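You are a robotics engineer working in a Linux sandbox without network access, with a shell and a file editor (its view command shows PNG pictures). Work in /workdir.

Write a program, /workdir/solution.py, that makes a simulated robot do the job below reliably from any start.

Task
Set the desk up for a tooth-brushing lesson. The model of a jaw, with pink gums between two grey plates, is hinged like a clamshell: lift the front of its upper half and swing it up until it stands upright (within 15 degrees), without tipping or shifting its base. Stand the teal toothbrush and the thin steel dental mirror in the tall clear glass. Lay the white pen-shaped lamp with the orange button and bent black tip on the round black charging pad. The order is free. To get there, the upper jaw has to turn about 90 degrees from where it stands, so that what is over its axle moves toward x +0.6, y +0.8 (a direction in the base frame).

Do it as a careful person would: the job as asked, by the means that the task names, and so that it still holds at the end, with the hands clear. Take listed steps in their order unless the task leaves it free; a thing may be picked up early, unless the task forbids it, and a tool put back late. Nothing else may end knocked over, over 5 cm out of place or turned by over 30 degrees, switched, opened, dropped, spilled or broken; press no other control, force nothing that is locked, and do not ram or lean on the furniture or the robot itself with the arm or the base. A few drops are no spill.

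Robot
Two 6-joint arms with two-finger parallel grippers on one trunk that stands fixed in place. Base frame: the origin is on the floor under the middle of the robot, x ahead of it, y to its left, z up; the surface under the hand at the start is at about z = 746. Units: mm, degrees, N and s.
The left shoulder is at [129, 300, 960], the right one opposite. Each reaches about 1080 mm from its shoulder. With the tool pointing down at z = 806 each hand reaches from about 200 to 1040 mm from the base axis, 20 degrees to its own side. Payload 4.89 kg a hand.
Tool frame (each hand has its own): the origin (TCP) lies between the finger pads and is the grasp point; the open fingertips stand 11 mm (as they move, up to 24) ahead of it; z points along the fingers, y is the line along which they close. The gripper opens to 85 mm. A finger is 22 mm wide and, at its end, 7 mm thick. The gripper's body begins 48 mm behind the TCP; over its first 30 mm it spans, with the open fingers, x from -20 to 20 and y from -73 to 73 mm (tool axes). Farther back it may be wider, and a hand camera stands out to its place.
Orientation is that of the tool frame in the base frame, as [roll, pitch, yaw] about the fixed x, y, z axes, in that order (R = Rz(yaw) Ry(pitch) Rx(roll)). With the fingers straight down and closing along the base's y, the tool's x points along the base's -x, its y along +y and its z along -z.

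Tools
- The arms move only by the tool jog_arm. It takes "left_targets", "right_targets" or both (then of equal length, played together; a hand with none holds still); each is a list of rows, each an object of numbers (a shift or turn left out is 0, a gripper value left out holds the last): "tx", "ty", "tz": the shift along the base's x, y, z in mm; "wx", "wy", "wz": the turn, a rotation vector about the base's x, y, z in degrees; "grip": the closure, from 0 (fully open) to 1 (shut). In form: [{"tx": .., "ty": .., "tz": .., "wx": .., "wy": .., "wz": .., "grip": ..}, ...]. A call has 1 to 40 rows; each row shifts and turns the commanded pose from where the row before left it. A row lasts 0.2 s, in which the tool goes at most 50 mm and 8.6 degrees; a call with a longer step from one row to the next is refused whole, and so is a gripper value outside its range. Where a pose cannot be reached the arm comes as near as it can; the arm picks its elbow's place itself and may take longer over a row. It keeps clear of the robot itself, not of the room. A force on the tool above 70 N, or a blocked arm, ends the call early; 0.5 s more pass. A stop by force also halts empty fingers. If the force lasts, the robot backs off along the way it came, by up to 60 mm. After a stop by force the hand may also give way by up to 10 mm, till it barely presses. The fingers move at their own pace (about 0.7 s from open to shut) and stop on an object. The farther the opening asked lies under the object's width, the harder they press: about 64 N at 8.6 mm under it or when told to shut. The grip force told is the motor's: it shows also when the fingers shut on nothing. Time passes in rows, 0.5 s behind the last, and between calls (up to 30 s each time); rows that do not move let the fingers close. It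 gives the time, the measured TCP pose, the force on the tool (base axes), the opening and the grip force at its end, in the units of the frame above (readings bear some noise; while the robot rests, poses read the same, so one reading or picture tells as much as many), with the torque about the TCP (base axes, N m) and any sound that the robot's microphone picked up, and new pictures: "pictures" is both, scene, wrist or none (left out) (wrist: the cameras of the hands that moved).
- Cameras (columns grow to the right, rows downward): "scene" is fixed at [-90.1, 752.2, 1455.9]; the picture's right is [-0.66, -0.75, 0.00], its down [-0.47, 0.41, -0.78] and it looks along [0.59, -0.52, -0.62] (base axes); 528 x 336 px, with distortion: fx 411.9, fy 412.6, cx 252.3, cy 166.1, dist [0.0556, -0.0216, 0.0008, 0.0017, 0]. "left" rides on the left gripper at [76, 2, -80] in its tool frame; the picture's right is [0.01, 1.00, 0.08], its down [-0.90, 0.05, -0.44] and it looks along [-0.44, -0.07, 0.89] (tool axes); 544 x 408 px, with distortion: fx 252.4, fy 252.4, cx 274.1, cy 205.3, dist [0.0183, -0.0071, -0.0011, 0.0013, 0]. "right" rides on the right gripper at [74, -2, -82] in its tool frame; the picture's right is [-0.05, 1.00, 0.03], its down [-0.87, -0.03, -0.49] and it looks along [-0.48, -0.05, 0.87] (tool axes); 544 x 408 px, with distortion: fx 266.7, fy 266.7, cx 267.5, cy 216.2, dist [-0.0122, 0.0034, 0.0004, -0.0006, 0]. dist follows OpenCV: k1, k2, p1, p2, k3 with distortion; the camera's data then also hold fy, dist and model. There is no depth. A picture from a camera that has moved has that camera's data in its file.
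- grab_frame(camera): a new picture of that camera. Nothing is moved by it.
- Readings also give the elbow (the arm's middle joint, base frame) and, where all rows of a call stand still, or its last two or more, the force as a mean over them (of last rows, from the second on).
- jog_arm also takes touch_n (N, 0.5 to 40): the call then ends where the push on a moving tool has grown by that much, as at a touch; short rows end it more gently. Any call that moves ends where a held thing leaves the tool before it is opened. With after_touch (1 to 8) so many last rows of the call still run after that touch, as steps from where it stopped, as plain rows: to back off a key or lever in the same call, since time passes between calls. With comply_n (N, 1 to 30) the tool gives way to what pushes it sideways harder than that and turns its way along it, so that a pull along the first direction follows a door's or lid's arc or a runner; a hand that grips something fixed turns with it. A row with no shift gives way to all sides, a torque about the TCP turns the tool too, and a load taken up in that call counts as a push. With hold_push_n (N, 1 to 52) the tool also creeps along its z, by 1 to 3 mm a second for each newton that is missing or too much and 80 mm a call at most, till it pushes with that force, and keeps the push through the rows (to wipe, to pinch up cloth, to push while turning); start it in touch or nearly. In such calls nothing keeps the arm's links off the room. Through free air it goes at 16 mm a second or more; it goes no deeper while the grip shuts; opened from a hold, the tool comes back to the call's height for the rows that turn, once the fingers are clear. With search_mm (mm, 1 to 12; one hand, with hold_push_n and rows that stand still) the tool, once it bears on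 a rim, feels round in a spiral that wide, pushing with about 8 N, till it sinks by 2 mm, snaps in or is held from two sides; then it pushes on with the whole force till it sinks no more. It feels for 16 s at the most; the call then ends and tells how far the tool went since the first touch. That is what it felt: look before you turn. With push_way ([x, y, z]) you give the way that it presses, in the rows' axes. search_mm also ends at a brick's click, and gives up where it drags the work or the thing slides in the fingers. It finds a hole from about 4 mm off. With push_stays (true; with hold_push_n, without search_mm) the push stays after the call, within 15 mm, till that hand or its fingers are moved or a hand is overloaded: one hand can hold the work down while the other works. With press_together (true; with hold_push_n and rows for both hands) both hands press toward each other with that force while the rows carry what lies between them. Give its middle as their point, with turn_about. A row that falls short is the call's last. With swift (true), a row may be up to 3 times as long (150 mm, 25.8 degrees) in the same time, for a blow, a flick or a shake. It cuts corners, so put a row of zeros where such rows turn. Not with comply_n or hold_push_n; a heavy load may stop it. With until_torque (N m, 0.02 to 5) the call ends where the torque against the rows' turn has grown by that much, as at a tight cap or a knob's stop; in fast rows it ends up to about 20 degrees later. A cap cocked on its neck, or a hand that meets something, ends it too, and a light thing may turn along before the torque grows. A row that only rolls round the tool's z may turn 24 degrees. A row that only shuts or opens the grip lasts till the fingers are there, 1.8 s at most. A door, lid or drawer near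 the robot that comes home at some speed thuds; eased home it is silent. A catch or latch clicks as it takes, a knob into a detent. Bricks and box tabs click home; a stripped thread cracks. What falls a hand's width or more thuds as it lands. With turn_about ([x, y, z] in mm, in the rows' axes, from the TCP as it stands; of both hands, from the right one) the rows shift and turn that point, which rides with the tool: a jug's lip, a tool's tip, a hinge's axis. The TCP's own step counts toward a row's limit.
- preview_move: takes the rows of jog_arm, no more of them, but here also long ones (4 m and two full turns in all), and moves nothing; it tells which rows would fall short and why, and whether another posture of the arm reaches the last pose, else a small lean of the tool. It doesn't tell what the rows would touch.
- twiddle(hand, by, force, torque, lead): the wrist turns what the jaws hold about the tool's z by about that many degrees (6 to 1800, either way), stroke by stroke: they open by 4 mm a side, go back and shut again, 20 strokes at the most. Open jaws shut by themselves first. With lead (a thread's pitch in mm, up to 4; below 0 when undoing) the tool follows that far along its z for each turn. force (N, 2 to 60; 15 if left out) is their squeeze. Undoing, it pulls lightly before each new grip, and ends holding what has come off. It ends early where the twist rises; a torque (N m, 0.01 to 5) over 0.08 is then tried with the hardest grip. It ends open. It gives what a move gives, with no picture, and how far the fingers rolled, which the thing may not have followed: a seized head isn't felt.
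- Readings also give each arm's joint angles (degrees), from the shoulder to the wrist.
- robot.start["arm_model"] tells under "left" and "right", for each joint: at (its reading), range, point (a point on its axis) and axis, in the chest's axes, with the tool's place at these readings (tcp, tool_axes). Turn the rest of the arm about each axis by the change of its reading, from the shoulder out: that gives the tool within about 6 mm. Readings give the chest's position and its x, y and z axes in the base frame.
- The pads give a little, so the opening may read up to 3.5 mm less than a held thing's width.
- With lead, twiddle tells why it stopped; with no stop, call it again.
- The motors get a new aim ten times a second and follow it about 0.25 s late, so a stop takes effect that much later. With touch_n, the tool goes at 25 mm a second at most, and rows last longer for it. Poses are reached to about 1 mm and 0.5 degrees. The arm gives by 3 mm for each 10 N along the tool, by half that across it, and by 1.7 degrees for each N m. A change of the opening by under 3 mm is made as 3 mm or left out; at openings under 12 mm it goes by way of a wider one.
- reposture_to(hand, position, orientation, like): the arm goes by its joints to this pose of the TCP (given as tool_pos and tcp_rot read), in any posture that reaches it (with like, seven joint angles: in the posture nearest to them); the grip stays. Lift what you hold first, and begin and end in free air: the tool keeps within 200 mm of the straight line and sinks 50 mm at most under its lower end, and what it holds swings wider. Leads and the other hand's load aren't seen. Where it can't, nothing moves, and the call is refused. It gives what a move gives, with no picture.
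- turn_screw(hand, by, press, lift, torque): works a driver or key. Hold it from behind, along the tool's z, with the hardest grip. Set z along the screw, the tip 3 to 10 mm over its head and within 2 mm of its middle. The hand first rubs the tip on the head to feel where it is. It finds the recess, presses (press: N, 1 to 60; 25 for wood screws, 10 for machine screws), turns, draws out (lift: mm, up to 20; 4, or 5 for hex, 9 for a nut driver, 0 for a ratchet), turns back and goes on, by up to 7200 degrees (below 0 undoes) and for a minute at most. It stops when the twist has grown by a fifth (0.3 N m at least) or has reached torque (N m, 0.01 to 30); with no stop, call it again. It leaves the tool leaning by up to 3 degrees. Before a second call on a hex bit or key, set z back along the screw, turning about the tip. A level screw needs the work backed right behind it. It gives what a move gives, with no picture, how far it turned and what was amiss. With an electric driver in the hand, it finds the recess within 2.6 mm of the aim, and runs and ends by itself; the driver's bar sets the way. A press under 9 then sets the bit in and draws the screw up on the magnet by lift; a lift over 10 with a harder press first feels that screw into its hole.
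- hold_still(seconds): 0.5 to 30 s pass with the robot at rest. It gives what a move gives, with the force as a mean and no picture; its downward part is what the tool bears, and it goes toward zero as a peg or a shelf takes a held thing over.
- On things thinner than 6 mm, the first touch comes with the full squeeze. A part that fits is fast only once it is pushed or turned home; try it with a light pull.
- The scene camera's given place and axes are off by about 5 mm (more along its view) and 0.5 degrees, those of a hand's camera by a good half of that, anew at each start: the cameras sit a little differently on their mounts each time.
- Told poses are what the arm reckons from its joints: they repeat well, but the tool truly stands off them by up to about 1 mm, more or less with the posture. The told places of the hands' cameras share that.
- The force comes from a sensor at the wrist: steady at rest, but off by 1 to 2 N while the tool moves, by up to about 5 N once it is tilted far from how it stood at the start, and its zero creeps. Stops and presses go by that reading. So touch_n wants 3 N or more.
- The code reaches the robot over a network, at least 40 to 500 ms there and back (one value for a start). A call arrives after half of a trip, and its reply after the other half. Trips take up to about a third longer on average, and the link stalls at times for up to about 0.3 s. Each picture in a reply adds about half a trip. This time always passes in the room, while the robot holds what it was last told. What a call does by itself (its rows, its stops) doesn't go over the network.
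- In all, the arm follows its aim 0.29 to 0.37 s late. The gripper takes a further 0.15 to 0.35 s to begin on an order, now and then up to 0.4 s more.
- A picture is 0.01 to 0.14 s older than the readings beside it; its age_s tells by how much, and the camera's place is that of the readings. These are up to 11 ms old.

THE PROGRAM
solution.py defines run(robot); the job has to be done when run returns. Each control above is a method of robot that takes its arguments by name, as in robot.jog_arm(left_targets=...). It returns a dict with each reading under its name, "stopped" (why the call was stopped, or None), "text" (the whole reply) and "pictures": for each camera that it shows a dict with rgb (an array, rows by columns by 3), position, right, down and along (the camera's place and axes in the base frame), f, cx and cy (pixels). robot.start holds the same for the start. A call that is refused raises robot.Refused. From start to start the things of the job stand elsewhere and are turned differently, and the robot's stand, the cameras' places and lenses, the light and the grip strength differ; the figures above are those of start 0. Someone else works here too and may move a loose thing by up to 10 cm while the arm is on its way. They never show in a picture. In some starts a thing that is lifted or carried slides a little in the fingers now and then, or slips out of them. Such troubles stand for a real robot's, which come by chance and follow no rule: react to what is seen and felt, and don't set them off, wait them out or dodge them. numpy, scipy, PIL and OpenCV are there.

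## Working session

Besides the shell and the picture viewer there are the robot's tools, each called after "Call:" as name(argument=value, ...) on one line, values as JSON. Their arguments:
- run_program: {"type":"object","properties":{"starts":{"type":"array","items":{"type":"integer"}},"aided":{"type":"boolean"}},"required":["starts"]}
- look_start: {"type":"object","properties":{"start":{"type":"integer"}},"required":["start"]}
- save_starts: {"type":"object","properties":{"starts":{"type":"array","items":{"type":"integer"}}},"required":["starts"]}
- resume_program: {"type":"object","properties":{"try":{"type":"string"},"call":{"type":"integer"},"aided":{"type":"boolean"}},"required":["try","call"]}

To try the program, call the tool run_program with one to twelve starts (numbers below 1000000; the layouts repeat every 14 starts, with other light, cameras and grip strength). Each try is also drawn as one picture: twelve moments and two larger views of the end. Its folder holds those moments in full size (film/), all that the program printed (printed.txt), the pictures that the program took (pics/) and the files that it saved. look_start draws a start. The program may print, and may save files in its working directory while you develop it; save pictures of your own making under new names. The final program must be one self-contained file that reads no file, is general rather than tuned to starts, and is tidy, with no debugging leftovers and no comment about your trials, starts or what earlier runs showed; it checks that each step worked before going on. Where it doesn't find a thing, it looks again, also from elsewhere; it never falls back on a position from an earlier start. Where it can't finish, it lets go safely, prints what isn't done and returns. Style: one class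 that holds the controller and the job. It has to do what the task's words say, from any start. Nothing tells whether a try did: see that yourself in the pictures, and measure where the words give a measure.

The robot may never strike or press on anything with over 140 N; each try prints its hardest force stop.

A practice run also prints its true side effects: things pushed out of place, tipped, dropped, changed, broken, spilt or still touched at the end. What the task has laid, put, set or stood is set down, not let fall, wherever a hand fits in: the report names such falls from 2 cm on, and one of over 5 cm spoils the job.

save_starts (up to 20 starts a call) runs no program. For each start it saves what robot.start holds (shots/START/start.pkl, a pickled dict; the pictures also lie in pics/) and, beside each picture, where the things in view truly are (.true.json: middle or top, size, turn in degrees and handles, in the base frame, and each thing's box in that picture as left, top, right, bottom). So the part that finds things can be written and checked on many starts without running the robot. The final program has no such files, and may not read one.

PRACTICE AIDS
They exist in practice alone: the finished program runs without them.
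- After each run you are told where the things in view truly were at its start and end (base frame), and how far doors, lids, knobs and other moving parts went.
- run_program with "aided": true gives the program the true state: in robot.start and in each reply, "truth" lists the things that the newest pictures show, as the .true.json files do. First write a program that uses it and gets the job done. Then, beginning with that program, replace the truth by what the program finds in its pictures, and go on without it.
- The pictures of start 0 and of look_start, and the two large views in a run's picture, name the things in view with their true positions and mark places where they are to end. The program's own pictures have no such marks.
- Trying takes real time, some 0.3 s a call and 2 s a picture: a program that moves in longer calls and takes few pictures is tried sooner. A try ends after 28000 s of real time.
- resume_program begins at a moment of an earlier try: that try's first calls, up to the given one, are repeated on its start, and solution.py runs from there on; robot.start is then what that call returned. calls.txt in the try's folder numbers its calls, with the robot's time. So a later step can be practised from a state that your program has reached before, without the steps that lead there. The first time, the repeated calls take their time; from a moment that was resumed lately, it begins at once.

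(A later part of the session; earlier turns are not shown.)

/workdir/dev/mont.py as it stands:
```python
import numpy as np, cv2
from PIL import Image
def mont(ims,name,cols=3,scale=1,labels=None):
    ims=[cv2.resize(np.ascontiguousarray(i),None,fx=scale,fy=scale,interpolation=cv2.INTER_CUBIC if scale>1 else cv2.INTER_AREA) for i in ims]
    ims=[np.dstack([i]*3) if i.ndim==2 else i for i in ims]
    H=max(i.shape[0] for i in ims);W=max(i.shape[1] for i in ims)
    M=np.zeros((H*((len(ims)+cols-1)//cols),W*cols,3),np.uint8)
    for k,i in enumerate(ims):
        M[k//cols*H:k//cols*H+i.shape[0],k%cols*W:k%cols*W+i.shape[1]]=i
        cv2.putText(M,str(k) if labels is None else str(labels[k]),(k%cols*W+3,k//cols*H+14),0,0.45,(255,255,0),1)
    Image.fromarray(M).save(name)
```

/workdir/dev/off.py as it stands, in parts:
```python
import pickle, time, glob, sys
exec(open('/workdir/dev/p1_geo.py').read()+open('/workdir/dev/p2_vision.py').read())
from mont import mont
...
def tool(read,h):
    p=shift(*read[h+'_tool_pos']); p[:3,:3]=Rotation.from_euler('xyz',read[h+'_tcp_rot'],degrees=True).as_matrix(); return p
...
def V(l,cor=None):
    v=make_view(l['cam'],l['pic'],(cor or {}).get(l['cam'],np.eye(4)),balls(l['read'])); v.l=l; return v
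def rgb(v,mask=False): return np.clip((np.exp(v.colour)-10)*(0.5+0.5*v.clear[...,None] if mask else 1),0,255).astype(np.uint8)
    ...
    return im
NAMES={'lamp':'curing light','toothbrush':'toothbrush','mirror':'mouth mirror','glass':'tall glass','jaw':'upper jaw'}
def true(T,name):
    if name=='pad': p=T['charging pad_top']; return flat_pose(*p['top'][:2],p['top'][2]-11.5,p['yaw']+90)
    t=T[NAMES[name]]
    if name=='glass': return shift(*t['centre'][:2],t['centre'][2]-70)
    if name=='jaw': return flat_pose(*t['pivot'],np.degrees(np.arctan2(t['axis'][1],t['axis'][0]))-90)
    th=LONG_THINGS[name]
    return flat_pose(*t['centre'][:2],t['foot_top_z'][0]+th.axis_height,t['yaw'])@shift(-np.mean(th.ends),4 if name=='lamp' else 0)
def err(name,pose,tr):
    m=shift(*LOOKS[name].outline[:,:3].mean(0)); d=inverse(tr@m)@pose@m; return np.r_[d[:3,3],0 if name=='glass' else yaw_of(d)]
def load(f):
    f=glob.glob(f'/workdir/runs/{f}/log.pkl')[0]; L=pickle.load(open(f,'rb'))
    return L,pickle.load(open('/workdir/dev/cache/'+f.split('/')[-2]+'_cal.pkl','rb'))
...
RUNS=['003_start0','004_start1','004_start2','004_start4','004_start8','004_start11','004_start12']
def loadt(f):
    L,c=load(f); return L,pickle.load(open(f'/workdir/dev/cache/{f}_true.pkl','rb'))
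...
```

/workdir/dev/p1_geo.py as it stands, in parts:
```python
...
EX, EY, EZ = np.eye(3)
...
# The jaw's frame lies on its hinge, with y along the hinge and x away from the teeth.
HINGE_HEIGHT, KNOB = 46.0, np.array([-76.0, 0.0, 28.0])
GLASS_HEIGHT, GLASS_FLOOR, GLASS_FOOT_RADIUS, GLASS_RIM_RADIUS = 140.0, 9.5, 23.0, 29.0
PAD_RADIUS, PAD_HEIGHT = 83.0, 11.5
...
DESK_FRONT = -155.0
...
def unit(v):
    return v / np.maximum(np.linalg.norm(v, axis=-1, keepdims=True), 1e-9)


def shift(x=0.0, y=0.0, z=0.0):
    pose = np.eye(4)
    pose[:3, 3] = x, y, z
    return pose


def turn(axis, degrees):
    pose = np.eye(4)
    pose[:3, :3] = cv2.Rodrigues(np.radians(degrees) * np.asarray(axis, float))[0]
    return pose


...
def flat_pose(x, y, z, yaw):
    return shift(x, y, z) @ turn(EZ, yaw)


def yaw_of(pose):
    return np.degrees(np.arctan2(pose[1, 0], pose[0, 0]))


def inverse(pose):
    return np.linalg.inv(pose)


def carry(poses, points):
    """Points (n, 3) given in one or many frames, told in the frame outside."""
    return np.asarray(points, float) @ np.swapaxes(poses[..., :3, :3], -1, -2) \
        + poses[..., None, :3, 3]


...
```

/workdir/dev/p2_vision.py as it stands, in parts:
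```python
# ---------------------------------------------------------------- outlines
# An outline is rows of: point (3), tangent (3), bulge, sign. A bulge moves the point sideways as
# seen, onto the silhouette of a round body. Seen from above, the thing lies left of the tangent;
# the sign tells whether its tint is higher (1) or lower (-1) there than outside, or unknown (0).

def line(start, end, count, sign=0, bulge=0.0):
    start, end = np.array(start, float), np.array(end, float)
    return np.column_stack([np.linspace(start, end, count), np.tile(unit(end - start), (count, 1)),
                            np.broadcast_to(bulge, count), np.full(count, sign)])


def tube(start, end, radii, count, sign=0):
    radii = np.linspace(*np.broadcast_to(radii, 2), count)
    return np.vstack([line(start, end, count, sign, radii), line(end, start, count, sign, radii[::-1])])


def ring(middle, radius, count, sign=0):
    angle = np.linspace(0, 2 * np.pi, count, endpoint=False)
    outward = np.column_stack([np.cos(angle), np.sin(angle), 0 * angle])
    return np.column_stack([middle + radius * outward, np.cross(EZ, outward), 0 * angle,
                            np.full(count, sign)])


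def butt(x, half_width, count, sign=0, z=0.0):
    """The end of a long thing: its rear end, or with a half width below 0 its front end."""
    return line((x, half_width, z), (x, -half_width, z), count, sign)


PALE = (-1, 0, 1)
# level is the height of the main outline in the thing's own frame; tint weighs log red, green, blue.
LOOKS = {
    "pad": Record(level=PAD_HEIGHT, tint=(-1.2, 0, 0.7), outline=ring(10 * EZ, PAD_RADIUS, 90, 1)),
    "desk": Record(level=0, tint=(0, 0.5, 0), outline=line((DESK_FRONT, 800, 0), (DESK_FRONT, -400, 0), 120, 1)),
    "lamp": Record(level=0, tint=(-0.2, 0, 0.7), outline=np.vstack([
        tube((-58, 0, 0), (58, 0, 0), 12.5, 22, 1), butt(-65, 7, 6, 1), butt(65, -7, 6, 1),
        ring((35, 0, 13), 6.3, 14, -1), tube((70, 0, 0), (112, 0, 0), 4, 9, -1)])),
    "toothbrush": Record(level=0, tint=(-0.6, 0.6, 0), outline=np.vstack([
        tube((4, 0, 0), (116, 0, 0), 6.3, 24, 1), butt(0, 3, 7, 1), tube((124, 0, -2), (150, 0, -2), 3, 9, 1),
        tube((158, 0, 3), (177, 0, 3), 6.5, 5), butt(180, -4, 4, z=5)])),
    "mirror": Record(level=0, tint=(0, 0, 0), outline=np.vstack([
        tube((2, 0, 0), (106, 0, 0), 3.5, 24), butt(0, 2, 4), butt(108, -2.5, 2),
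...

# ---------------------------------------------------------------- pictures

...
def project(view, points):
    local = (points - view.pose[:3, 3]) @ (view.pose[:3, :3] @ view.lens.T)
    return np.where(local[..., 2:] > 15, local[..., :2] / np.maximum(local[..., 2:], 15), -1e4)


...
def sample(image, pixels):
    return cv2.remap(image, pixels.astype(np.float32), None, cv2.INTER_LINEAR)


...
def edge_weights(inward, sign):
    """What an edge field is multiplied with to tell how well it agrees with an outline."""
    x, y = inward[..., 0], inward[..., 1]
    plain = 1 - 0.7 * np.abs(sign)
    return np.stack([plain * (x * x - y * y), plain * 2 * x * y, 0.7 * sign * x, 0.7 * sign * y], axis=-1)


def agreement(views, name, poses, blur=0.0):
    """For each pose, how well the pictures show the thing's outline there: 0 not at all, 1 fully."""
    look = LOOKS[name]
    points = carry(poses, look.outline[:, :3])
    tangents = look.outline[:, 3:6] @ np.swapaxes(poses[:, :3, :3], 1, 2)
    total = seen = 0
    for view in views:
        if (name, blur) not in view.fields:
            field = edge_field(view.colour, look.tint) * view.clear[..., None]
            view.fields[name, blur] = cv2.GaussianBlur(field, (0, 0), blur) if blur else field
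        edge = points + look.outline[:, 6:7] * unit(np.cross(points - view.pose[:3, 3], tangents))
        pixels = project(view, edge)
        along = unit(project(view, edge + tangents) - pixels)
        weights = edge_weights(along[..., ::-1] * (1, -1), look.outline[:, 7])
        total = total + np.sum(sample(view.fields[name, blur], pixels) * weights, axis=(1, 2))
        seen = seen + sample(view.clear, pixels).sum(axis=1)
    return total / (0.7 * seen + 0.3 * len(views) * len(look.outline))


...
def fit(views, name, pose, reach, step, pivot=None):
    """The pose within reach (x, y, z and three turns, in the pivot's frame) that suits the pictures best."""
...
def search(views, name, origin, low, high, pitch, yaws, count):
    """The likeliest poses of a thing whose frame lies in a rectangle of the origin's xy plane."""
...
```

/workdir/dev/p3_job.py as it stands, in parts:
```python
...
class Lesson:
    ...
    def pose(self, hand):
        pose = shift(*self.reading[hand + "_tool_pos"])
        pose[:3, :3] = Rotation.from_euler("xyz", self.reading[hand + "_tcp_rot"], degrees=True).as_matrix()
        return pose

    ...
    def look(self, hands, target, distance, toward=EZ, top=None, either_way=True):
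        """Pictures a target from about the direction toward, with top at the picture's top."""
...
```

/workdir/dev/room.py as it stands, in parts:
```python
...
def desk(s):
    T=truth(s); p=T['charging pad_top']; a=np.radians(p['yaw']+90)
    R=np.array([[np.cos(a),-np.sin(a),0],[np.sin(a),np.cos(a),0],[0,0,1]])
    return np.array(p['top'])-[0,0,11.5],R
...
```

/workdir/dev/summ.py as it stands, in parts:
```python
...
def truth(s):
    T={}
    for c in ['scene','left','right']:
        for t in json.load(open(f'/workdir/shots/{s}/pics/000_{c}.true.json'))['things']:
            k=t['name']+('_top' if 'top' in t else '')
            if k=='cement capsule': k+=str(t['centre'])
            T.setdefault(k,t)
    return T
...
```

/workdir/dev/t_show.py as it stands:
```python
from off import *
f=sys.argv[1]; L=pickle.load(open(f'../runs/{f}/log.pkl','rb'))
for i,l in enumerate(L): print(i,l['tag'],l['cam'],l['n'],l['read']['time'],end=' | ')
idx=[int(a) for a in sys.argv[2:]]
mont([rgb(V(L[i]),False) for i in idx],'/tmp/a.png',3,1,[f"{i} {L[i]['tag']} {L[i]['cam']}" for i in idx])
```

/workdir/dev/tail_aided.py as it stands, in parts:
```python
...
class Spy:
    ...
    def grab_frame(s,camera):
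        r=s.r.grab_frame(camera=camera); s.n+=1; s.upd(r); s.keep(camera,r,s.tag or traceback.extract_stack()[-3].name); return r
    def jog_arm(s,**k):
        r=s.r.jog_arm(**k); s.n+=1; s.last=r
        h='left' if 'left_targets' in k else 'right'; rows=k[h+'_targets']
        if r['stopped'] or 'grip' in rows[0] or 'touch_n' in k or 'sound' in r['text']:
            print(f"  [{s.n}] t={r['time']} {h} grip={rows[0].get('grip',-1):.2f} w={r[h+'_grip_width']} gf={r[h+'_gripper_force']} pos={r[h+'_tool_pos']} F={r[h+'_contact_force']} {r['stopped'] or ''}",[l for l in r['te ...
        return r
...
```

View /tmp/a.png

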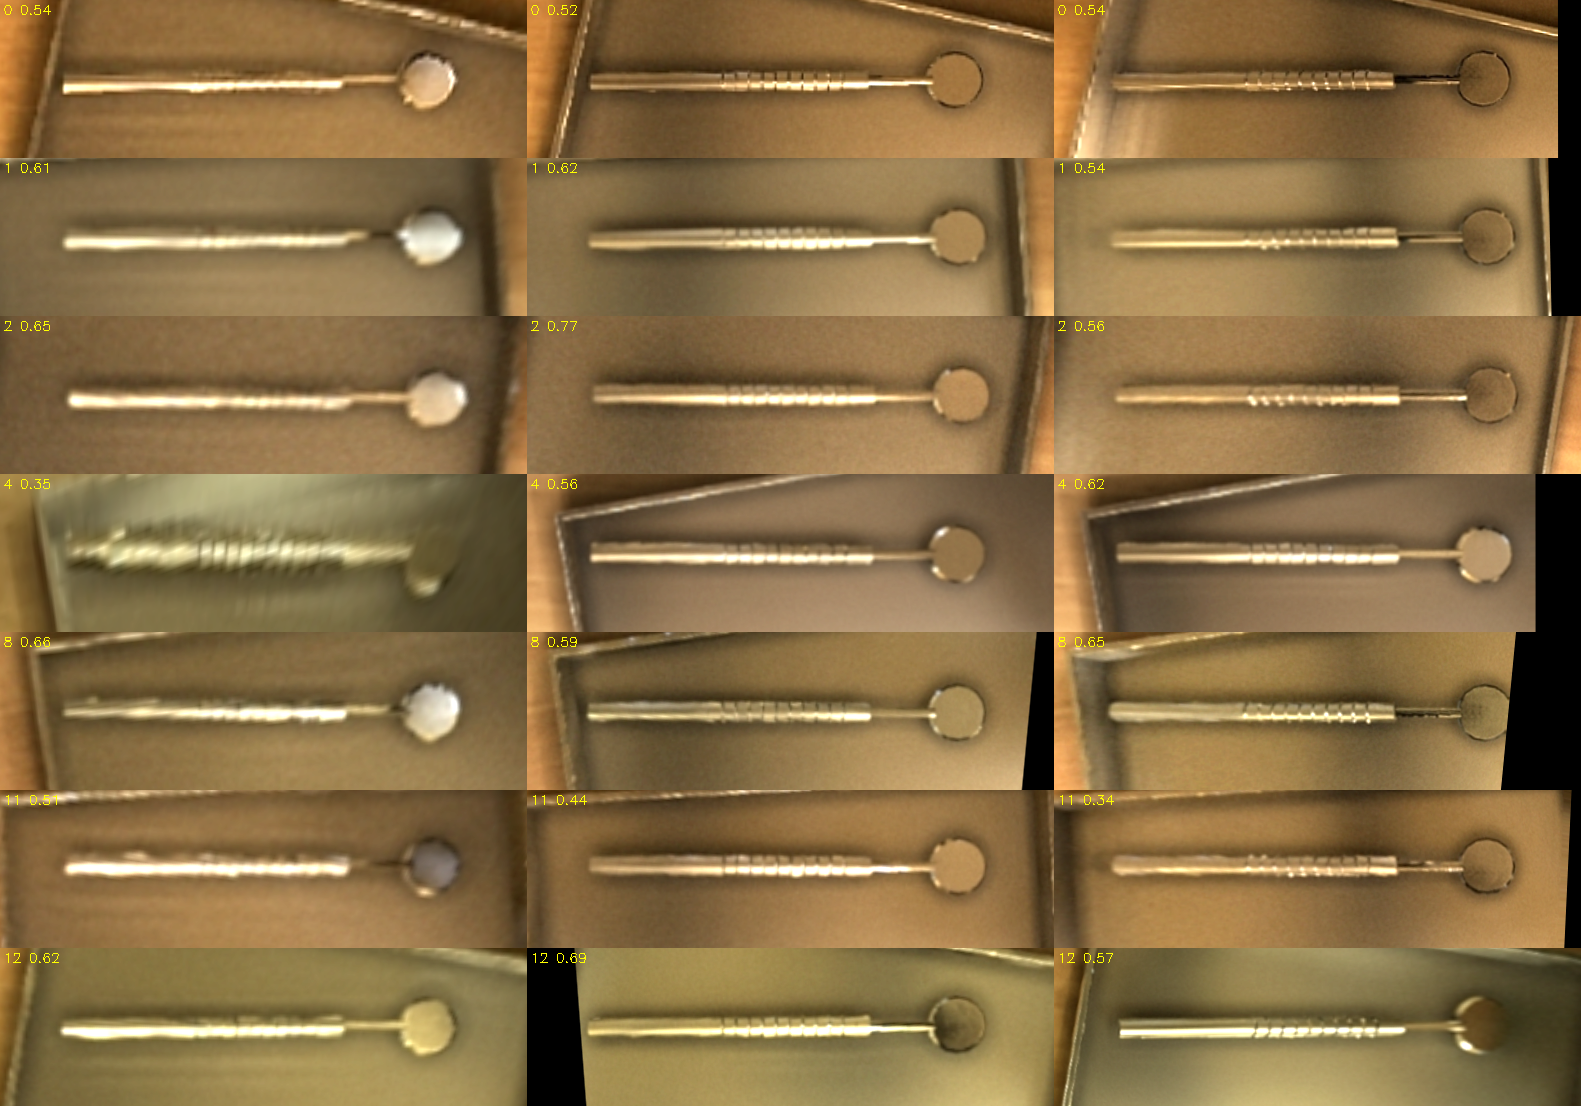

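```bash
cd /workdir/dev && python - <<'E'
s=open('p2_vision.py').read()
a=s.index('# ---------------------------------------------------------------- outlines'); b=s.index('# ---------------------------------------------------------------- pictures')
s=s[:a]+'''# ---------------------------------------------------------------- outlines
# An outline is rows of: point (3), tangent (3), bulge, sign, side. A bulge moves the point sideways
# as seen, onto the silhouette of a round body. Seen from above, the thing lies left of the tangent;
# the sign tells whether its tint is higher (1) or lower (-1) there than outside, or unknown (0).
# Some edges show only on the side near the camera (side 1) or only on the far side (-1).

def line(start, end, count, sign=0, bulge=0.0, side=0):
    start, end = np.array(start, float), np.array(end, float)
    return np.column_stack([np.linspace(start, end, count), np.tile(unit(end - start), (count, 1)),
                            np.broadcast_to(bulge, count), np.tile((sign, side), (count, 1))])


def tube(start, end, radii, count, sign=0):
    radii = np.linspace(*np.broadcast_to(radii, 2), count)
    return np.vstack([line(start, end, count, sign, radii), line(end, start, count, sign, radii[::-1])])


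def ring(middle, radius, count, sign=0, bulge=0.0, side=0):
    angle = np.linspace(0, 2 * np.pi, count, endpoint=False)
    outward = np.column_stack([np.cos(angle), np.sin(angle), 0 * angle])
    return np.column_stack([middle + radius * outward, np.cross(EZ, outward),
                            np.tile((bulge, sign, side), (count, 1))])


def plate(x_range, half_width, z, spacing, sign=0, bulge=0.0, side=0):
    corners = np.array([(x, y * half_width, z) for x, y in zip(np.repeat(x_range, 2), (1, -1, -1, 1))])
    sides = np.roll(corners, -1, axis=0) - corners
    return np.vstack([line(corner + 4 * unit(run), corner + run - 4 * unit(run),
                           int(np.linalg.norm(run) / spacing), sign, bulge, side)
                      for corner, run in zip(corners, sides)])


def butt(x, half_width, count, sign=0, z=0.0, bulge=0.0):
    """The end of a long thing: its rear end, or with a half width below 0 its front end."""
    return line((x, half_width, z), (x, -half_width, z), count, sign, bulge)


# level is the height of the main outline in the thing's own frame; tint weighs log red, green, blue.
LOOKS = {
    "pad": Record(level=PAD_HEIGHT, tint=(-1.2, 0, 0.7), outline=ring(10 * EZ, PAD_RADIUS, 90, 1)),
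    "desk": Record(level=0, tint=(0, 0.5, 0), outline=line((DESK_FRONT, 800, 0), (DESK_FRONT, -400, 0), 120, 1)),
    "lamp": Record(level=0, tint=(-0.2, 0, 0.7), outline=np.vstack([
        tube((-58, 0, 0), (58, 0, 0), 12.5, 22, 1), butt(-65, 7, 6, 1), butt(65, -7, 6, 1),
        ring((35, 0, 13), 6.3, 14, -1), tube((70, 0, 0), (112, 0, 0), 4, 9, -1)])),
    "toothbrush": Record(level=0, tint=(-0.6, 0.6, 0), outline=np.vstack([
        tube((4, 0, 0), (116, 0, 0), 6.3, 24, 1), butt(0, 3, 7, 1), tube((124, 0, -2), (150, 0, -2), 3, 9, 1),
        tube((158, 0, 3), (177, 0, 3), 6.5, 5), butt(180, -4, 4, z=5)])),
    "mirror": Record(level=0, tint=(0, 0.3, 0.3), outline=np.vstack([
        tube((2, 0, 0), (106, 0, 0), 3.3, 22, 1), butt(0, 2, 5, 1), butt(107, -2.5, 2, 1),
        tube((110, 0, 0), (127, 0, 0), 1.5, 4, 1), ring((139.5, 0, 1), 10, 28, 1)])),
    "glass": Record(level=GLASS_HEIGHT, tint=(-1.6, 0, 1.6), outline=np.vstack([
        tube((0, 0, 6), (0, 0, 134), (GLASS_FOOT_RADIUS, GLASS_RIM_RADIUS), 16, 1),
        ring(GLASS_HEIGHT * EZ, GLASS_RIM_RADIUS, 60, 1, side=-1), ring(EZ, GLASS_FOOT_RADIUS, 24, 1, side=1)])),
    "jaw": Record(level=8.6, tint=(-0.8, 0, 1), outline=np.vstack([
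        plate((-90.8, 6.6), 27.5, 8.6, 4, 1, 1.8), ring(KNOB, 8.5, 24, 0, 2),
        plate((-90.6, 7), 40.7, -39.6, 6, 1, 2, side=1)])),
    "tray": Record(level=13, tint=(0, 0.3, 0.3), outline=plate((-59, 59), 99, 13, 6)),
}


'''+s[b:]
s=s.replace('''        edge = points + look.outline[:, 6:7] * unit(np.cross(points - view.pose[:3, 3], tangents))
        pixels = project(view, edge)
        along = unit(project(view, edge + tangents) - pixels)
        weights = edge_weights(along[..., ::-1] * (1, -1), look.outline[:, 7])
        total = total + np.sum(sample(view.fields[name, blur], pixels) * weights, axis=(1, 2))
        seen = seen + sample(view.clear, pixels).sum(axis=1)
''','''        across = np.cross(points - view.pose[:3, 3], tangents)
        edge = points + bulge * across / np.sqrt(np.maximum(np.sum(across ** 2, 2, keepdims=True) - bulge ** 2, 1))
        pixels = project(view, edge)
        pixels[side * across[..., 2] < 0] = -1e4
        along = unit(project(view, edge + tangents) - pixels)
        weights = edge_weights(along[..., ::-1] * (1, -1), sign)
        total = total + np.sum(sample(view.fields[name, blur], pixels) * weights, axis=(1, 2))
        seen = seen + sample(view.clear, pixels).sum(axis=1)
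''').replace('''    total = seen = 0
    for view in views:
        if (name''','''    bulge, sign, side = look.outline[:, 6:7], look.outline[:, 7], look.outline[:, 8]
    total = seen = 0
    for view in views:
        if (name''').replace("pixels[side * across[..., 2] < 0]","pixels[side * across[..., 2] > 0]")
open('p2_vision.py','w').write(s)
s=open('p1_geo.py').read()
s=s.replace('140.0, 9.5, 23.0, 29.0','140.0, 9.5, 26.0, 30.0').replace('[-76.0, 0.0, 28.0]','[-76.0, 0.0, 30.0]')
open('p1_geo.py','w').write(s)
s=open('off.py').read()
s=s.replace("'jaw':'upper jaw'}","'jaw':'upper jaw','tray':'instrument tray'}").replace("    if name=='glass': return","    if name=='tray': return flat_pose(*t['centre'][:2],t['foot_top_z'][0],t['yaw'])\n    if name=='glass': return")
open('off.py','w').write(s)
E
cat > t_find.py <<'E'
from off import *
HEIGHT={'lamp':11,'toothbrush':5.5,'mirror':7.5,'glass':0,'jaw':46,'tray':0}
def find(vs,name,desk,count=4):
    yaws=[0] if name=='glass' else range(0,360,4 if name=='jaw' else 2)
    gs=search(vs,name,desk@shift(z=HEIGHT[name]),(-230,-130),(330,860),2.0,yaws,40)
    if name not in('glass','tray'): gs+=[g@shift(*LOOKS[name].outline[:,:3].mean(0)*(2,0,0))@turn(EZ,180) for g in gs]
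    s=agreement(vs,name,np.array(gs),2.0)
    out=[fit(vs,name,gs[i],(6,4,0,0,0,0 if name=='glass' else 3),(2,2,0,0,0,1.5)) for i in np.argsort(-s)[:count]]
    for o,i in zip(out,np.argsort(-s)): o.rank=i
    return sorted(out,key=lambda f:-f.score)
if __name__=='__main__':
  for f in RUNS:
    L,c=load(f)
    vs=[V(l,c.corrections) for l in L if l['tag'] in('start','survey')][1:]
    print(f)
    for name in sys.argv[1:] or HEIGHT:
        t=time.time(); r=find(vs,name,c.desk); tr=true(vs[-1].l['T'],name)
        print('  ',name,err(name,r[0].pose,tr),[(int(x.rank),round(float(x.score),2)) for x in r],round(time.time()-t,1))
E
python t_find.py mirror glass jaw tray
```

```text
003_start0
   mirror [-1.4  2.3  1.3 -0.3] [(0, 0.37), (1, 0.34), (10, 0.31), (22, 0.25)] 1.7
   glass [-0.8  0.4  1.3  0. ] [(0, 0.59), (23, 0.13), (11, 0.08), (2, 0.08)] 1.0
   jaw [-0.3 -0.   1.3  0.9] [(0, 0.72), (1, 0.62), (40, 0.56), (10, 0.4)] 1.8
   tray [  -0.4    0.6    1.3 -179.5] [(0, 0.67), (1, 0.4), (5, 0.27), (9, 0.26)] 2.0
004_start1
   mirror [-0.9  1.6 -1.3 -0.8] [(0, 0.47), (1, 0.39), (2, 0.35), (6, 0.25)] 1.5
   glass [-1.  -0.9 -2.3  0. ] [(0, 0.49), (18, 0.12), (3, 0.12), (34, 0.12)] 0.8
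   jaw [-0.5  0.2 -1.3 -0.2] [(0, 0.71), (41, 0.64), (1, 0.63), (40, 0.54)] 1.5
   tray [-1.9  2.  -1.3  0.2] [(0, 0.7), (1, 0.4), (2, 0.39), (5, 0.31)] 1.8
004_start2
   mirror [-309.8   30.1    0.7   13.8] [(1, 0.36), (3, 0.33), (2, 0.33), (6, 0.29)] 1.6
   glass [-0.8 -0.1  0.7  0. ] [(0, 0.45), (4, 0.17), (37, 0.13), (9, 0.1)] 0.9
   jaw [-0.3  1.8  0.7 -0.5] [(0, 0.7), (1, 0.62), (41, 0.61), (40, 0.52)] 1.6
   tray [-1.4 -0.8  0.7 -0.2] [(0, 0.69), (1, 0.43), (2, 0.37), (7, 0.28)] 1.8
004_start4
   mirror [-171.    17.3    0.5  -41.6] [(7, 0.29), (14, 0.27), (22, 0.27), (18, 0.24)] 1.6
   glass [0.7 0.3 0.5 0. ] [(6, 0.35), (7, 0.09), (30, 0.09), (38, 0.09)] 0.8
   jaw [-0.2  0.3  0.5 -0. ] [(0, 0.63), (1, 0.56), (41, 0.48), (40, 0.47)] 1.5
   tray [-1.4  0.6  0.5  0.3] [(0, 0.52), (2, 0.3), (1, 0.3), (3, 0.26)] 1.7
004_start8
   mirror [-1.   1.2  0.2  0.2] [(0, 0.49), (4, 0.34), (17, 0.32), (13, 0.31)] 1.5
   glass [ 1.3 -0.5  0.2  0. ] [(0, 0.47), (9, 0.12), (18, 0.1), (16, 0.1)] 0.8
   jaw [ 0.6 -0.2  0.2  0.6] [(0, 0.64), (1, 0.57), (41, 0.48), (40, 0.47)] 1.5
   tray [ -0.9   2.4   0.2 179.9] [(0, 0.67), (1, 0.41), (20, 0.32), (6, 0.29)] 1.8
004_start11
   mirror [-314.4   79.7    0.3  174.8] [(0, 0.36), (3, 0.32), (7, 0.31), (8, 0.28)] 1.6
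   glass [ 1.4 -1.2  0.3  0. ] [(2, 0.48), (1, 0.12), (14, 0.11), (3, 0.08)] 0.9
   jaw [ 0.3 -0.3  0.3  0.4] [(0, 0.69), (41, 0.63), (1, 0.6), (40, 0.52)] 1.5
   tray [-3.6  1.7  0.3 -0.2] [(0, 0.63), (1, 0.4), (2, 0.28), (8, 0.24)] 1.8
004_start12
   mirror [-2.7  1.2  2.7 -0.9] [(0, 0.42), (3, 0.35), (12, 0.3), (16, 0.28)] 1.6
   glass [0.2 0.3 2.7 0. ] [(5, 0.45), (32, 0.11), (6, 0.09), (35, 0.08)] 0.8
   jaw [-0.7 -0.7  2.7  0.9] [(0, 0.67), (1, 0.59), (41, 0.56), (40, 0.5)] 1.6
   tray [  -0.6    3.     2.7 -179.9] [(0, 0.65), (1, 0.37), (14, 0.27), (15, 0.25)] 1.7
```

```bash
cd /workdir && cut -c1-260 runs/004_start4/printed.txt | grep -v "^  File\|^    " | head -70; cd dev; python t_show.py 004_start4 0
```

```text
STEP lay_lamp 25.0 cpu 0.9
  [17] t=31.4 right grip=0.48 w=44.3 gf=0.0 pos=[687.7, -562.7, 824.5] F=[0.6, -0.2, -0.1]  
  [19] t=34.7 right grip=-1.00 w=44.3 gf=0.1 pos=[689.0, -563.3, 782.8] F=[0.3, 0.0, 0.4]  
  [20] t=37.0 right grip=-1.00 w=44.3 gf=0.1 pos=[688.9, -563.4, 776.3] F=[0.5, -0.3, 0.9] stopped in row 9 (right hand): the force on the tool changed by as much as was asked; the commanded pose now lies on the row's line, as far along as the tool got 
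  [22] t=39.5 right grip=1.00 w=23.9 gf=42.0 pos=[689.0, -563.5, 778.2] F=[0.3, -0.5, 2.7]  
load lamp right centre err in tool [ 0.9 -3.4  0.1] tilt 0 exp 0 True
load lamp right centre err in tool [ 0.4 -3.9 -0.7] tilt 1 exp 0 True
  [29] t=50.3 right grip=-1.00 w=23.9 gf=41.8 pos=[609.4, -685.5, 789.7] F=[0.5, -0.3, 0.2] stopped in row 8 (right hand): the force on the tool changed by as much as was asked; the commanded pose now lies on the row's line, as far along as the tool got 
  [30] t=51.8 right grip=0.48 w=44.0 gf=0.3 pos=[609.4, -685.5, 789.7] F=[0.7, -0.4, 0.1]  
  [32] t=55.0 right grip=0.00 w=85.2 gf=0.1 pos=[609.3, -685.9, 849.8] F=[0.5, -0.3, -0.2]  
STEP open_jaw 55.0 cpu 1.4
  [42] t=72.6 right grip=0.58 w=36.0 gf=0.1 pos=[836.6, -368.6, 869.0] F=[2.2, -1.2, -0.3]  
  [44] t=76.7 right grip=0.85 w=20.8 gf=42.0 pos=[839.1, -400.5, 837.1] F=[1.3, 0.1, 0.7]  
  [46] t=86.3 right grip=0.58 w=36.3 gf=0.0 pos=[847.7, -523.5, 889.2] F=[-1.6, -0.4, 0.8]  
  [49] t=91.1 right grip=0.00 w=84.9 gf=0.0 pos=[849.8, -551.7, 918.3] F=[-1.8, -0.5, 1.4]  
STEP <lambda> 91.1 cpu 1.9
  [58] t=103.0 right grip=0.78 w=19.2 gf=0.0 pos=[1045.1, -288.2, 834.5] F=[1.0, -0.1, -0.2]  
  [60] t=106.3 right grip=-1.00 w=19.2 gf=0.1 pos=[1045.3, -287.3, 792.7] F=[1.4, 0.1, -0.3]  
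  [61] t=108.8 right grip=-1.00 w=19.2 gf=0.1 pos=[1045.2, -287.6, 786.7] F=[1.2, -0.1, 0.8] stopped in row 10 (right hand): the force on the tool changed by as much as was asked; the commanded pose now lies on the row's line, as far along as the tool got 
  [63] t=111.8 right grip=1.00 w=0.0 gf=30.3 pos=[1045.4, -287.6, 791.0] F=[1.1, 0.1, 0.6] stopped in row 2 (right hand): the held thing left the tool; the commanded pose is now the measured one 
  [64] t=113.2 right grip=0.78 w=18.9 gf=0.1 pos=[1045.5, -287.6, 791.0] F=[1.0, 0.3, -0.1]  
FAIL the fingers missed the mirror st recent call last):
RuntimeError: the fingers missed the mirror

  [66] t=116.4 left grip=0.53 w=40.0 gf=0.1 pos=[439.4, 480.4, 1149.3] F=[0.6, 0.0, 0.5]  
  [68] t=119.7 left grip=0.00 w=85.2 gf=0.0 pos=[439.2, 480.3, 1209.6] F=[0.2, 0.1, -0.1]  
  [70] t=121.4 right grip=0.53 w=40.0 gf=0.1 pos=[1045.1, -287.5, 833.7] F=[1.4, -0.1, -0.1]  
  [72] t=124.9 right grip=0.00 w=85.2 gf=0.0 pos=[1044.6, -287.7, 894.1] F=[1.2, 0.6, -0.4]  
STEP <lambda> 124.9 cpu 2.5
  [82] t=137.7 right grip=0.78 w=19.5 gf=0.1 pos=[1048.1, -289.2, 834.1] F=[0.7, -0.3, -0.3]  
  [84] t=141.2 right grip=-1.00 w=19.5 gf=0.0 pos=[1047.7, -290.5, 792.8] F=[1.3, 0.1, 0.3]  
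  [85] t=142.7 right grip=-1.00 w=19.5 gf=0.4 pos=[1047.8, -290.6, 792.3] F=[1.6, 0.6, 1.3] stopped in row 5 (right hand): the force on the tool changed by as much as was asked; the commanded pose now lies on the row's line, as far along as the tool got 
  [87] t=145.2 right grip=1.00 w=0.0 gf=33.8 pos=[1047.8, -290.7, 793.3] F=[1.3, 0.0, 0.0]  
  [88] t=146.8 right grip=0.78 w=18.9 gf=0.1 pos=[1047.8, -290.7, 793.3] F=[1.3, 0.3, 0.1]  
FAIL the fingers missed the mirror st recent call last):
RuntimeError: the fingers missed the mirror

  [90] t=150.1 left grip=0.53 w=39.7 gf=0.0 pos=[439.5, 480.5, 1209.4] F=[0.6, 0.6, 0.3]  
  [92] t=153.2 left grip=0.00 w=85.2 gf=0.1 pos=[439.4, 480.2, 1269.6] F=[0.6, 0.0, -0.3]  
  [94] t=154.9 right grip=0.53 w=40.0 gf=0.0 pos=[1047.5, -290.6, 834.1] F=[1.1, -0.3, -0.9]  
  [96] t=158.0 right grip=0.00 w=85.2 gf=0.1 pos=[1047.9, -290.7, 893.4] F=[1.4, 0.1, -0.1]  
STEP <lambda> 158.0 cpu 3.1
  [107] t=179.4 right grip=0.67 w=27.9 gf=0.1 pos=[921.8, -336.4, 823.9] F=[0.1, -0.8, -0.7]  
  [109] t=182.7 right grip=-1.00 w=27.9 gf=0.1 pos=[922.9, -335.7, 783.2] F=[0.4, -0.6, 0.0]  
  [110] t=185.1 right grip=-1.00 w=27.9 gf=0.0 pos=[922.6, -335.3, 778.3] F=[-0.1, -0.4, 0.3] stopped in row 9 (right hand): the force on the tool changed by as much as was asked; the commanded pose now lies on the row's line, as far along as the tool got 
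  [112] t=187.6 right grip=1.00 w=12.1 gf=42.1 pos=[922.5, -335.2, 779.4] F=[0.4, -1.0, -0.6]  
load toothbrush right centre err in tool [ 0.4  0.9 -2.1] tilt 0 exp 0 True
load toothbrush right centre err in tool [-0.1 -0.  -0.2] tilt 30 exp 30 True
  [119] t=201.8 left grip=0.58 w=36.3 gf=0.0 pos=[619.2, -394.6, 918.9] F=[-1.4, 0.8, 1.0]  
  [122] t=206.5 left grip=1.00 w=10.8 gf=41.6 pos=[621.1, -445.8, 890.3] F=[-1.6, 3.0, 1.1]  
  [123] t=209.0 right grip=0.58 w=35.6 gf=0.2 pos=[662.8, -467.1, 903.2] F=[-1.0, -0.4, -0.1]  
  [126] t=213.7 right grip=0.00 w=85.2 gf=0.1 pos=[663.4, -502.5, 963.5] F=[-1.1, -0.8, 0.1]  
load toothbrush left centre err in tool [-0.4  1.9  0.1] tilt 30 exp 31 True
  [129] t=223.1 left grip=-1.00 w=10.8 gf=41.7 pos=[669.0, -423.2, 856.2] F=[-0.9, 0.4, 0.4] stopped in row 40 (left hand): the arm was blocked (upper arm on something outside); the commanded pose is now the measured one 
FAIL stopped in row 40 (left hand): the arm was blocked (upper arm on something outside); the commanded pose is now the measured one    hand = self.hand_over(hand, holds)
RuntimeError: stopped in row 40 (left hand): the arm was blocked (upper arm on something outside); the commanded pose is now the measured one

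  [130] t=224.7 left grip=0.53 w=40.3 gf=0.0 pos=[669.1, -423.3, 856.3] F=[-1.1, 0.7, 0.4]  
  [132] t=227.8 left grip=0.00 w=85.2 gf=0.2 pos=[669.2, -423.2, 916.1] F=[-0.9, 0.7, 0.5]  
  [134] t=229.5 right grip=0.53 w=40.9 gf=0.0 pos=[663.4, -502.5, 963.5] F=[-0.8, -1.0, -0.2]  
  [136] t=232.6 right grip=0.00 w=84.9 gf=0.0 pos=[663.6, -502.6, 1023.6] F=[-0.8, -0.9, 0.3]  
STEP <lambda> 232.6 cpu 4.8
FAIL there is no room or reach for the hand .locate(name)
RuntimeError: there is no room or reach for the hand

  [142] t=240.8 left grip=0.53 w=40.3 gf=0.0 pos=[669.1, -423.2, 916.3] F=[-1.4, 0.8, 0.4]  
  [144] t=243.9 left grip=0.00 w=85.2 gf=0.1 pos=[669.4, -423.4, 976.2] F=[-1.0, 1.0, 0.2]  
  [146] t=245.8 right grip=0.53 w=39.7 gf=0.1 pos=[905.4, -614.9, 985.9] F=[1.4, -0.6, -0.3]  
  [148] t=249.4 right grip=0.00 w=85.2 gf=0.0 pos=[903.3, -615.2, 1044.7] F=[1.4, -0.8, -0.6]  
0 start scene 0 0.0 | 1 start left 0 0.0 | 2 start right 0 0.0 | 3 survey left 2 3.5 | 4 survey left 4 7.1 | 5 survey left 6 13.5 | 6 survey right 8 16.2 | 7 survey right 10 19.6 | 8 survey right 12 25.0 | 9 locate lamp right 14 28.0 | 10 confirm lamp right 16 29.7 | 11 load lamp right 25 42.4 | 12 load lamp right 27 46.9 | 13 locate jaw right 34 57.6 | 14 locate jaw right 36 60.6 | 15 locate jaw right 38 63.2 | 16 confirm jaw right 41 70.9 | 17 locate glass right 51 93.8 | 18 locate glass right 53 96.4 | 19 locate mirror right 55 99.4 | 20 confirm mirror right 57 100.9 | 21 run left 69 119.7 | 22 run right 73 124.9 | 23 locate glass right 75 128.0 | 24 locate glass right 77 129.8 | 25 locate mirror right 79 133.5 | 26 confirm mirror right 81 135.8 | 27 run left 93 153.2 | 28 run right 97 158.0 | 29 locate glass right 99 161.0 | 30 locate glass right 101 162.9 | 31 locate toothbrush right 104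 172.6 | 32 confirm toothbrush right 106 177.5 | 33 load toothbrush right 114 189.4 | 34 load toothbrush right 117 199.9 | 35 load toothbrush left 118 199.9 | 36 load toothbrush left 127 213.7 | 37 load toothbrush right 128 213.7 | 38 run left 133 227.8 | 39 run right 137 232.6 | 40 locate glass right 139 236.4 | 41 locate glass right 141 238.8 | 42 locate toothbrush left 145 243.9 | 43 locate toothbrush right 149 249.4 | 44 final right 151 251.4 | 45 final right 154 258.9 | 46 final right 156 261.8 | 47 final right 158 264.6 | 48 final right 160 267.5 | 
```

```bash
cd /workdir/dev && cat > t5.py <<'E'
from off import *
L,c=loadt('004_start4')
for i,pos in ((20,[1045.2,-287.6,786.7]),(26,[1047.8,-290.6,792.3])):
    l=L[i]; P=tool(l['read'],'right'); P[:3,3]=pos; m=true(l['T'],'mirror'); t=true(l['T'],'tray')
    np.set_printoptions(precision=2); print(inverse(m)@P, l['read']['right_joint angles'], l['T']['mouth mirror'])
    cs=[(x,y,23.85) for x in(-11,11) for y in (-16.5,16.5)]
    print('corners in tray',carry(inverse(t)@P,cs),'in mirror',carry(inverse(m)@P,cs))
mont([rgb(V(L[i])) for i in (0,19,20,25,26,35)],'/tmp/a.png',3)
E
python t5.py; sed -n 58,66p ../runs/004_start4/calls.txt; ls ../runs/004_start4 ../runs/004_start4/film
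```

```text
[[ 0.93 -0.    0.38 13.05]
 [ 0.05 -0.99 -0.13  3.22]
 [ 0.37  0.14 -0.92 25.2 ]
 [ 0.    0.    0.    1.  ]] [-2.2, 74.3, 0.0, 24.0, 120.1, 81.5, 140.0] {'name': 'mouth mirror', 'centre': [1096.0, -252.0, 762.0], 'size': [150.0, 21.0, 7.0], 'yaw': 38.0, 'tilt': 0, 'foot_top_z': [758.0, 765.0]}
corners in tray [[-25.68  80.05   4.47]
 [-57.89  74.4    8.94]
 [-21.06  60.17  12.67]
 [-53.26  54.52  17.15]] in mirror [[ 11.85  16.02  -3.03]
 [ 11.82 -16.68   1.44]
 [ 32.23  17.12   5.17]
 [ 32.2  -15.58   9.65]]
[[ 0.93  0.    0.38 12.95]
 [ 0.05 -0.99 -0.12  3.15]
 [ 0.37  0.13 -0.92 30.8 ]
 [ 0.    0.    0.    1.  ]] [-2.4, 75.7, 0.0, 20.8, 118.1, 80.9, 138.6] {'name': 'mouth mirror', 'centre': [1098.0, -254.0, 762.0], 'size': [150.0, 21.0, 7.0], 'yaw': 39.0, 'tilt': 0, 'foot_top_z': [758.0, 765.0]}
corners in tray [[-26.8   80.4   10.11]
 [-58.99  74.59  14.48]
 [-22.1   60.52  18.28]
 [-54.29  54.71  22.65]] in mirror [[ 11.64  16.02   2.61]
 [ 11.77 -16.69   6.98]
 [ 32.03  17.2   10.78]
 [ 32.17 -15.51  15.15]]
58 103.0 s jog_arm
59 104.2 s jog_arm
60 106.3 s jog_arm
61 108.8 s jog_arm
62 109.9 s jog_arm
63 111.8 s jog_arm
64 113.2 s jog_arm
65 114.8 s jog_arm
66 116.4 s jog_arm
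../runs/004_start4:
calls.txt
film
film.png
log.pkl
pics
printed.txt
solution.py

../runs/004_start4/film:
00_0s.png
01_20s.png
02_37s.png
03_53s.png
04_74s.png
05_96s.png
06_115s.png
07_136s.png
08_161s.png
09_194s.png
10_236s.png
11_273s.png
```

View /tmp/a.png

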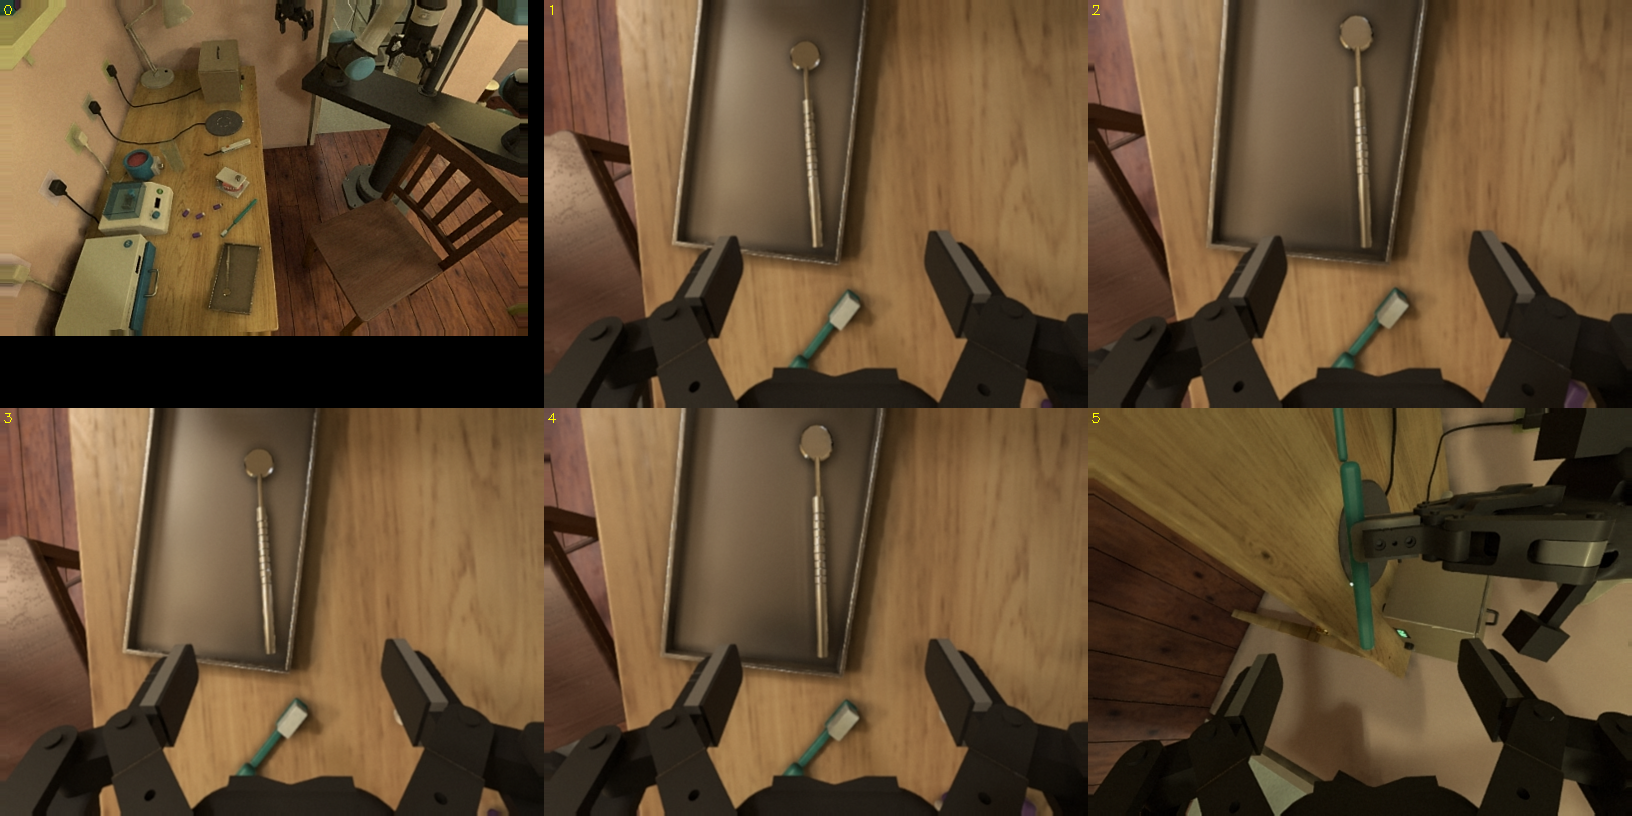

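```bash
cd /workdir/dev && cat summ.py && cat > t6.py <<'E'
from off import *
from summ import truth
for s in range(20):
    T=truth(s)
    try:
        m=true(T,'mirror'); t=true(T,'tray'); d=true(T,'pad')
        print(s,carry(inverse(t)@m,[(0,0,0),(150,0,0)])[:,:2].ravel(),[np.round(np.r_[(inverse(d)@true(T,n))[:2,3],yaw_of(inverse(d)@true(T,n))]).astype(int).tolist() for n in('tray','toothbrush','jaw','glass','lamp')],T['toothbrush']['tilt'],T['curing light']['tilt'])
    except KeyError as e: print(s,'missing',e)
E
python t6.py; cut -c1-200 ../runs/004_start2/printed.txt | grep -v "^  File\|^    " | sed -n 10,24p
cat > /workdir/solution.py <<'E'
def run(robot):
    def show(r): print({k:v for k,v in r.items() if k not in('pictures',)})
    show(robot.preview_move(left_targets=[{"tx":10},{"ty":20}]))
    show(robot.preview_move(left_targets=[{"ty":-45}]*12))
    show(robot.preview_move(left_targets=[{"tx":45}]*18))
    try: show(robot.preview_move(left_targets=[{"tx":1}]*45))
    except robot.Refused as e: print('REF',e)
    show(robot.preview_move(right_targets=[{"tx":-30,"tz":-25}]*14))
    r=robot.jog_arm(left_targets=[{"ty":-45}]*12); print(r['stopped'],r['text'])
    r=robot.jog_arm(left_targets=[{"ty":10}]*2); print(r['stopped'],r['left_tool_pos'])
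    r=robot.grab_frame(camera='left'); print(r.keys(),r['text'])
E
```

```text
import pickle, json, numpy as np, sys
def truth(s):
    T={}
    for c in ['scene','left','right']:
        for t in json.load(open(f'/workdir/shots/{s}/pics/000_{c}.true.json'))['things']:
            k=t['name']+('_top' if 'top' in t else '')
            if k=='cement capsule': k+=str(t['centre'])
            T.setdefault(k,t)
    return T
if __name__=='__main__':
  for s in range(20):
    d=pickle.load(open(f'shots/{s}/start.pkl','rb'))
    T=truth(s)
    print('---',s,d['left_tool_pos'],d['right_tool_pos'],d['pictures']['scene']['position'])
    for k in ['upper jaw','jaw model','toothbrush','tall glass','mouth mirror','instrument tray','curing light','charging pad_top']:
        t=dict(T.get(k,{})); t.pop('box',None); t.pop('name',None)
        print('  ',k,' '.join(f'{a}={b}' for a,b in t.items() if a not in('moves',)).replace('.0,',',').replace('.0]',']'))
0 [ -6.7  92.2 -37.9 -54.6] [[-59, 710, -168], [-2, 470, 150], [-10, 360, 46], [130, 281, -6], [56, 185, -9]] 0 0
1 [-28.5  62.6 -18.  -87. ] [[-62, 698, 174], [15, 449, 163], [5, 347, 0], [45, 223, 4], [-29, 227, -99]] 0 0
2 [  1.5  63.3 -22.  -84.8] [[-58, 689, 180], [-112, 298, 95], [6, 339, 0], [-113, 224, 4], [24, 263, -3]] 0 0
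3 [-15.1 -61.9  -9.8  88. ] [[-65, 712, 174], [13, 434, 140], [-4, 342, 11], [-19, 228, 4], [-142, 186, -81]] 0 0
4 missing 'instrument tray'
5 [-48.6  91.4 -14.8 -54.8] [[-55, 687, -179], [-146, 520, 6], [-12, 371, 43], [128, 363, 6], [-76, 224, 22]] 0 0
6 missing 'instrument tray'
7 missing 'instrument tray'
8 [-35.2  90.3 -14.4 -58.2] [[-47, 712, -176], [36, 516, 173], [2, 344, 16], [-12, 228, -5], [-49, 132, -166]] 0 0
9 [  2.5  68.9 -31.3 -77.2] [[-61, 709, 163], [6, 429, 118], [11, 358, 32], [106, 181, -1], [-118, 233, -11]] 0 0
10 missing 'instrument tray'
11 missing 'instrument tray'
12 [ -5.   83.8 -31.1 -63.9] [[-56, 688, -177], [36, 482, -158], [-5, 353, 19], [168, 189, -3], [40, 172, 161]] 0 0
13 [-28.3 -71.7 -10.   77.2] [[-58, 705, 171], [-24, 531, -162], [0, 325, -28], [51, 209, 4], [-120, 140, -8]] 0 0
14 [ -6.7  92.2 -37.9 -54.6] [[-59, 710, -168], [-2, 470, 150], [-10, 360, 46], [130, 281, -6], [56, 185, -9]] 0 0
15 [-28.5  62.6 -18.  -87. ] [[-62, 698, 174], [15, 449, 163], [5, 347, 0], [45, 223, 4], [-29, 227, -99]] 0 0
16 missing 'instrument tray'
17 [-15.1 -61.9  -9.8  88. ] [[-66, 712, 174], [13, 435, 140], [-4, 342, 11], [-19, 228, 4], [-142, 186, -81]] 0 0
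18 missing 'instrument tray'
19 [-48.6  91.4 -14.8 -54.8] [[-55, 687, -179], [-146, 520, 6], [-12, 371, 43], [128, 363, 6], [-76, 224, 22]] 0 0
  [34] t=80.2 right grip=0.00 w=85.2 gf=0.1 pos=[478.1, -196.4, 855.3] F=[0.5, 0.1, 0.5]  
STEP open_jaw 80.2 cpu 2.0
  [43] t=100.2 left grip=0.58 w=36.0 gf=0.0 pos=[395.2, 150.3, 871.5] F=[-0.3, -1.2, 0.3]  
  [45] t=104.5 left grip=0.85 w=20.9 gf=61.7 pos=[423.2, 147.6, 836.9] F=[-0.4, -1.2, 0.1]  
FAIL the left hand fell 100 mm short Traceback (most recent call last):
RuntimeError: the left hand fell 100 mm short

  [47] t=110.7 left grip=0.53 w=40.3 gf=0.0 pos=[446.0, 147.3, 878.3] F=[-40.1, 0.1, 1.5]  
  [49] t=114.8 left grip=0.00 w=85.2 gf=0.0 pos=[450.8, 146.0, 929.7] F=[-39.3, 3.1, -24.3]  
  [51] t=117.6 right grip=0.53 w=40.1 gf=0.1 pos=[553.4, 157.1, 897.8] F=[38.8, -3.5, 23.5]  
  [53] t=121.7 right grip=0.00 w=84.7 gf=0.1 pos=[536.8, 143.7, 936.2] F=[48.7, 0.4, -19.4]  
STEP open_jaw 121.7 cpu 2.7
FAIL the right hand fell 74 mm short 
RuntimeError: the right hand fell 74 mm short
```

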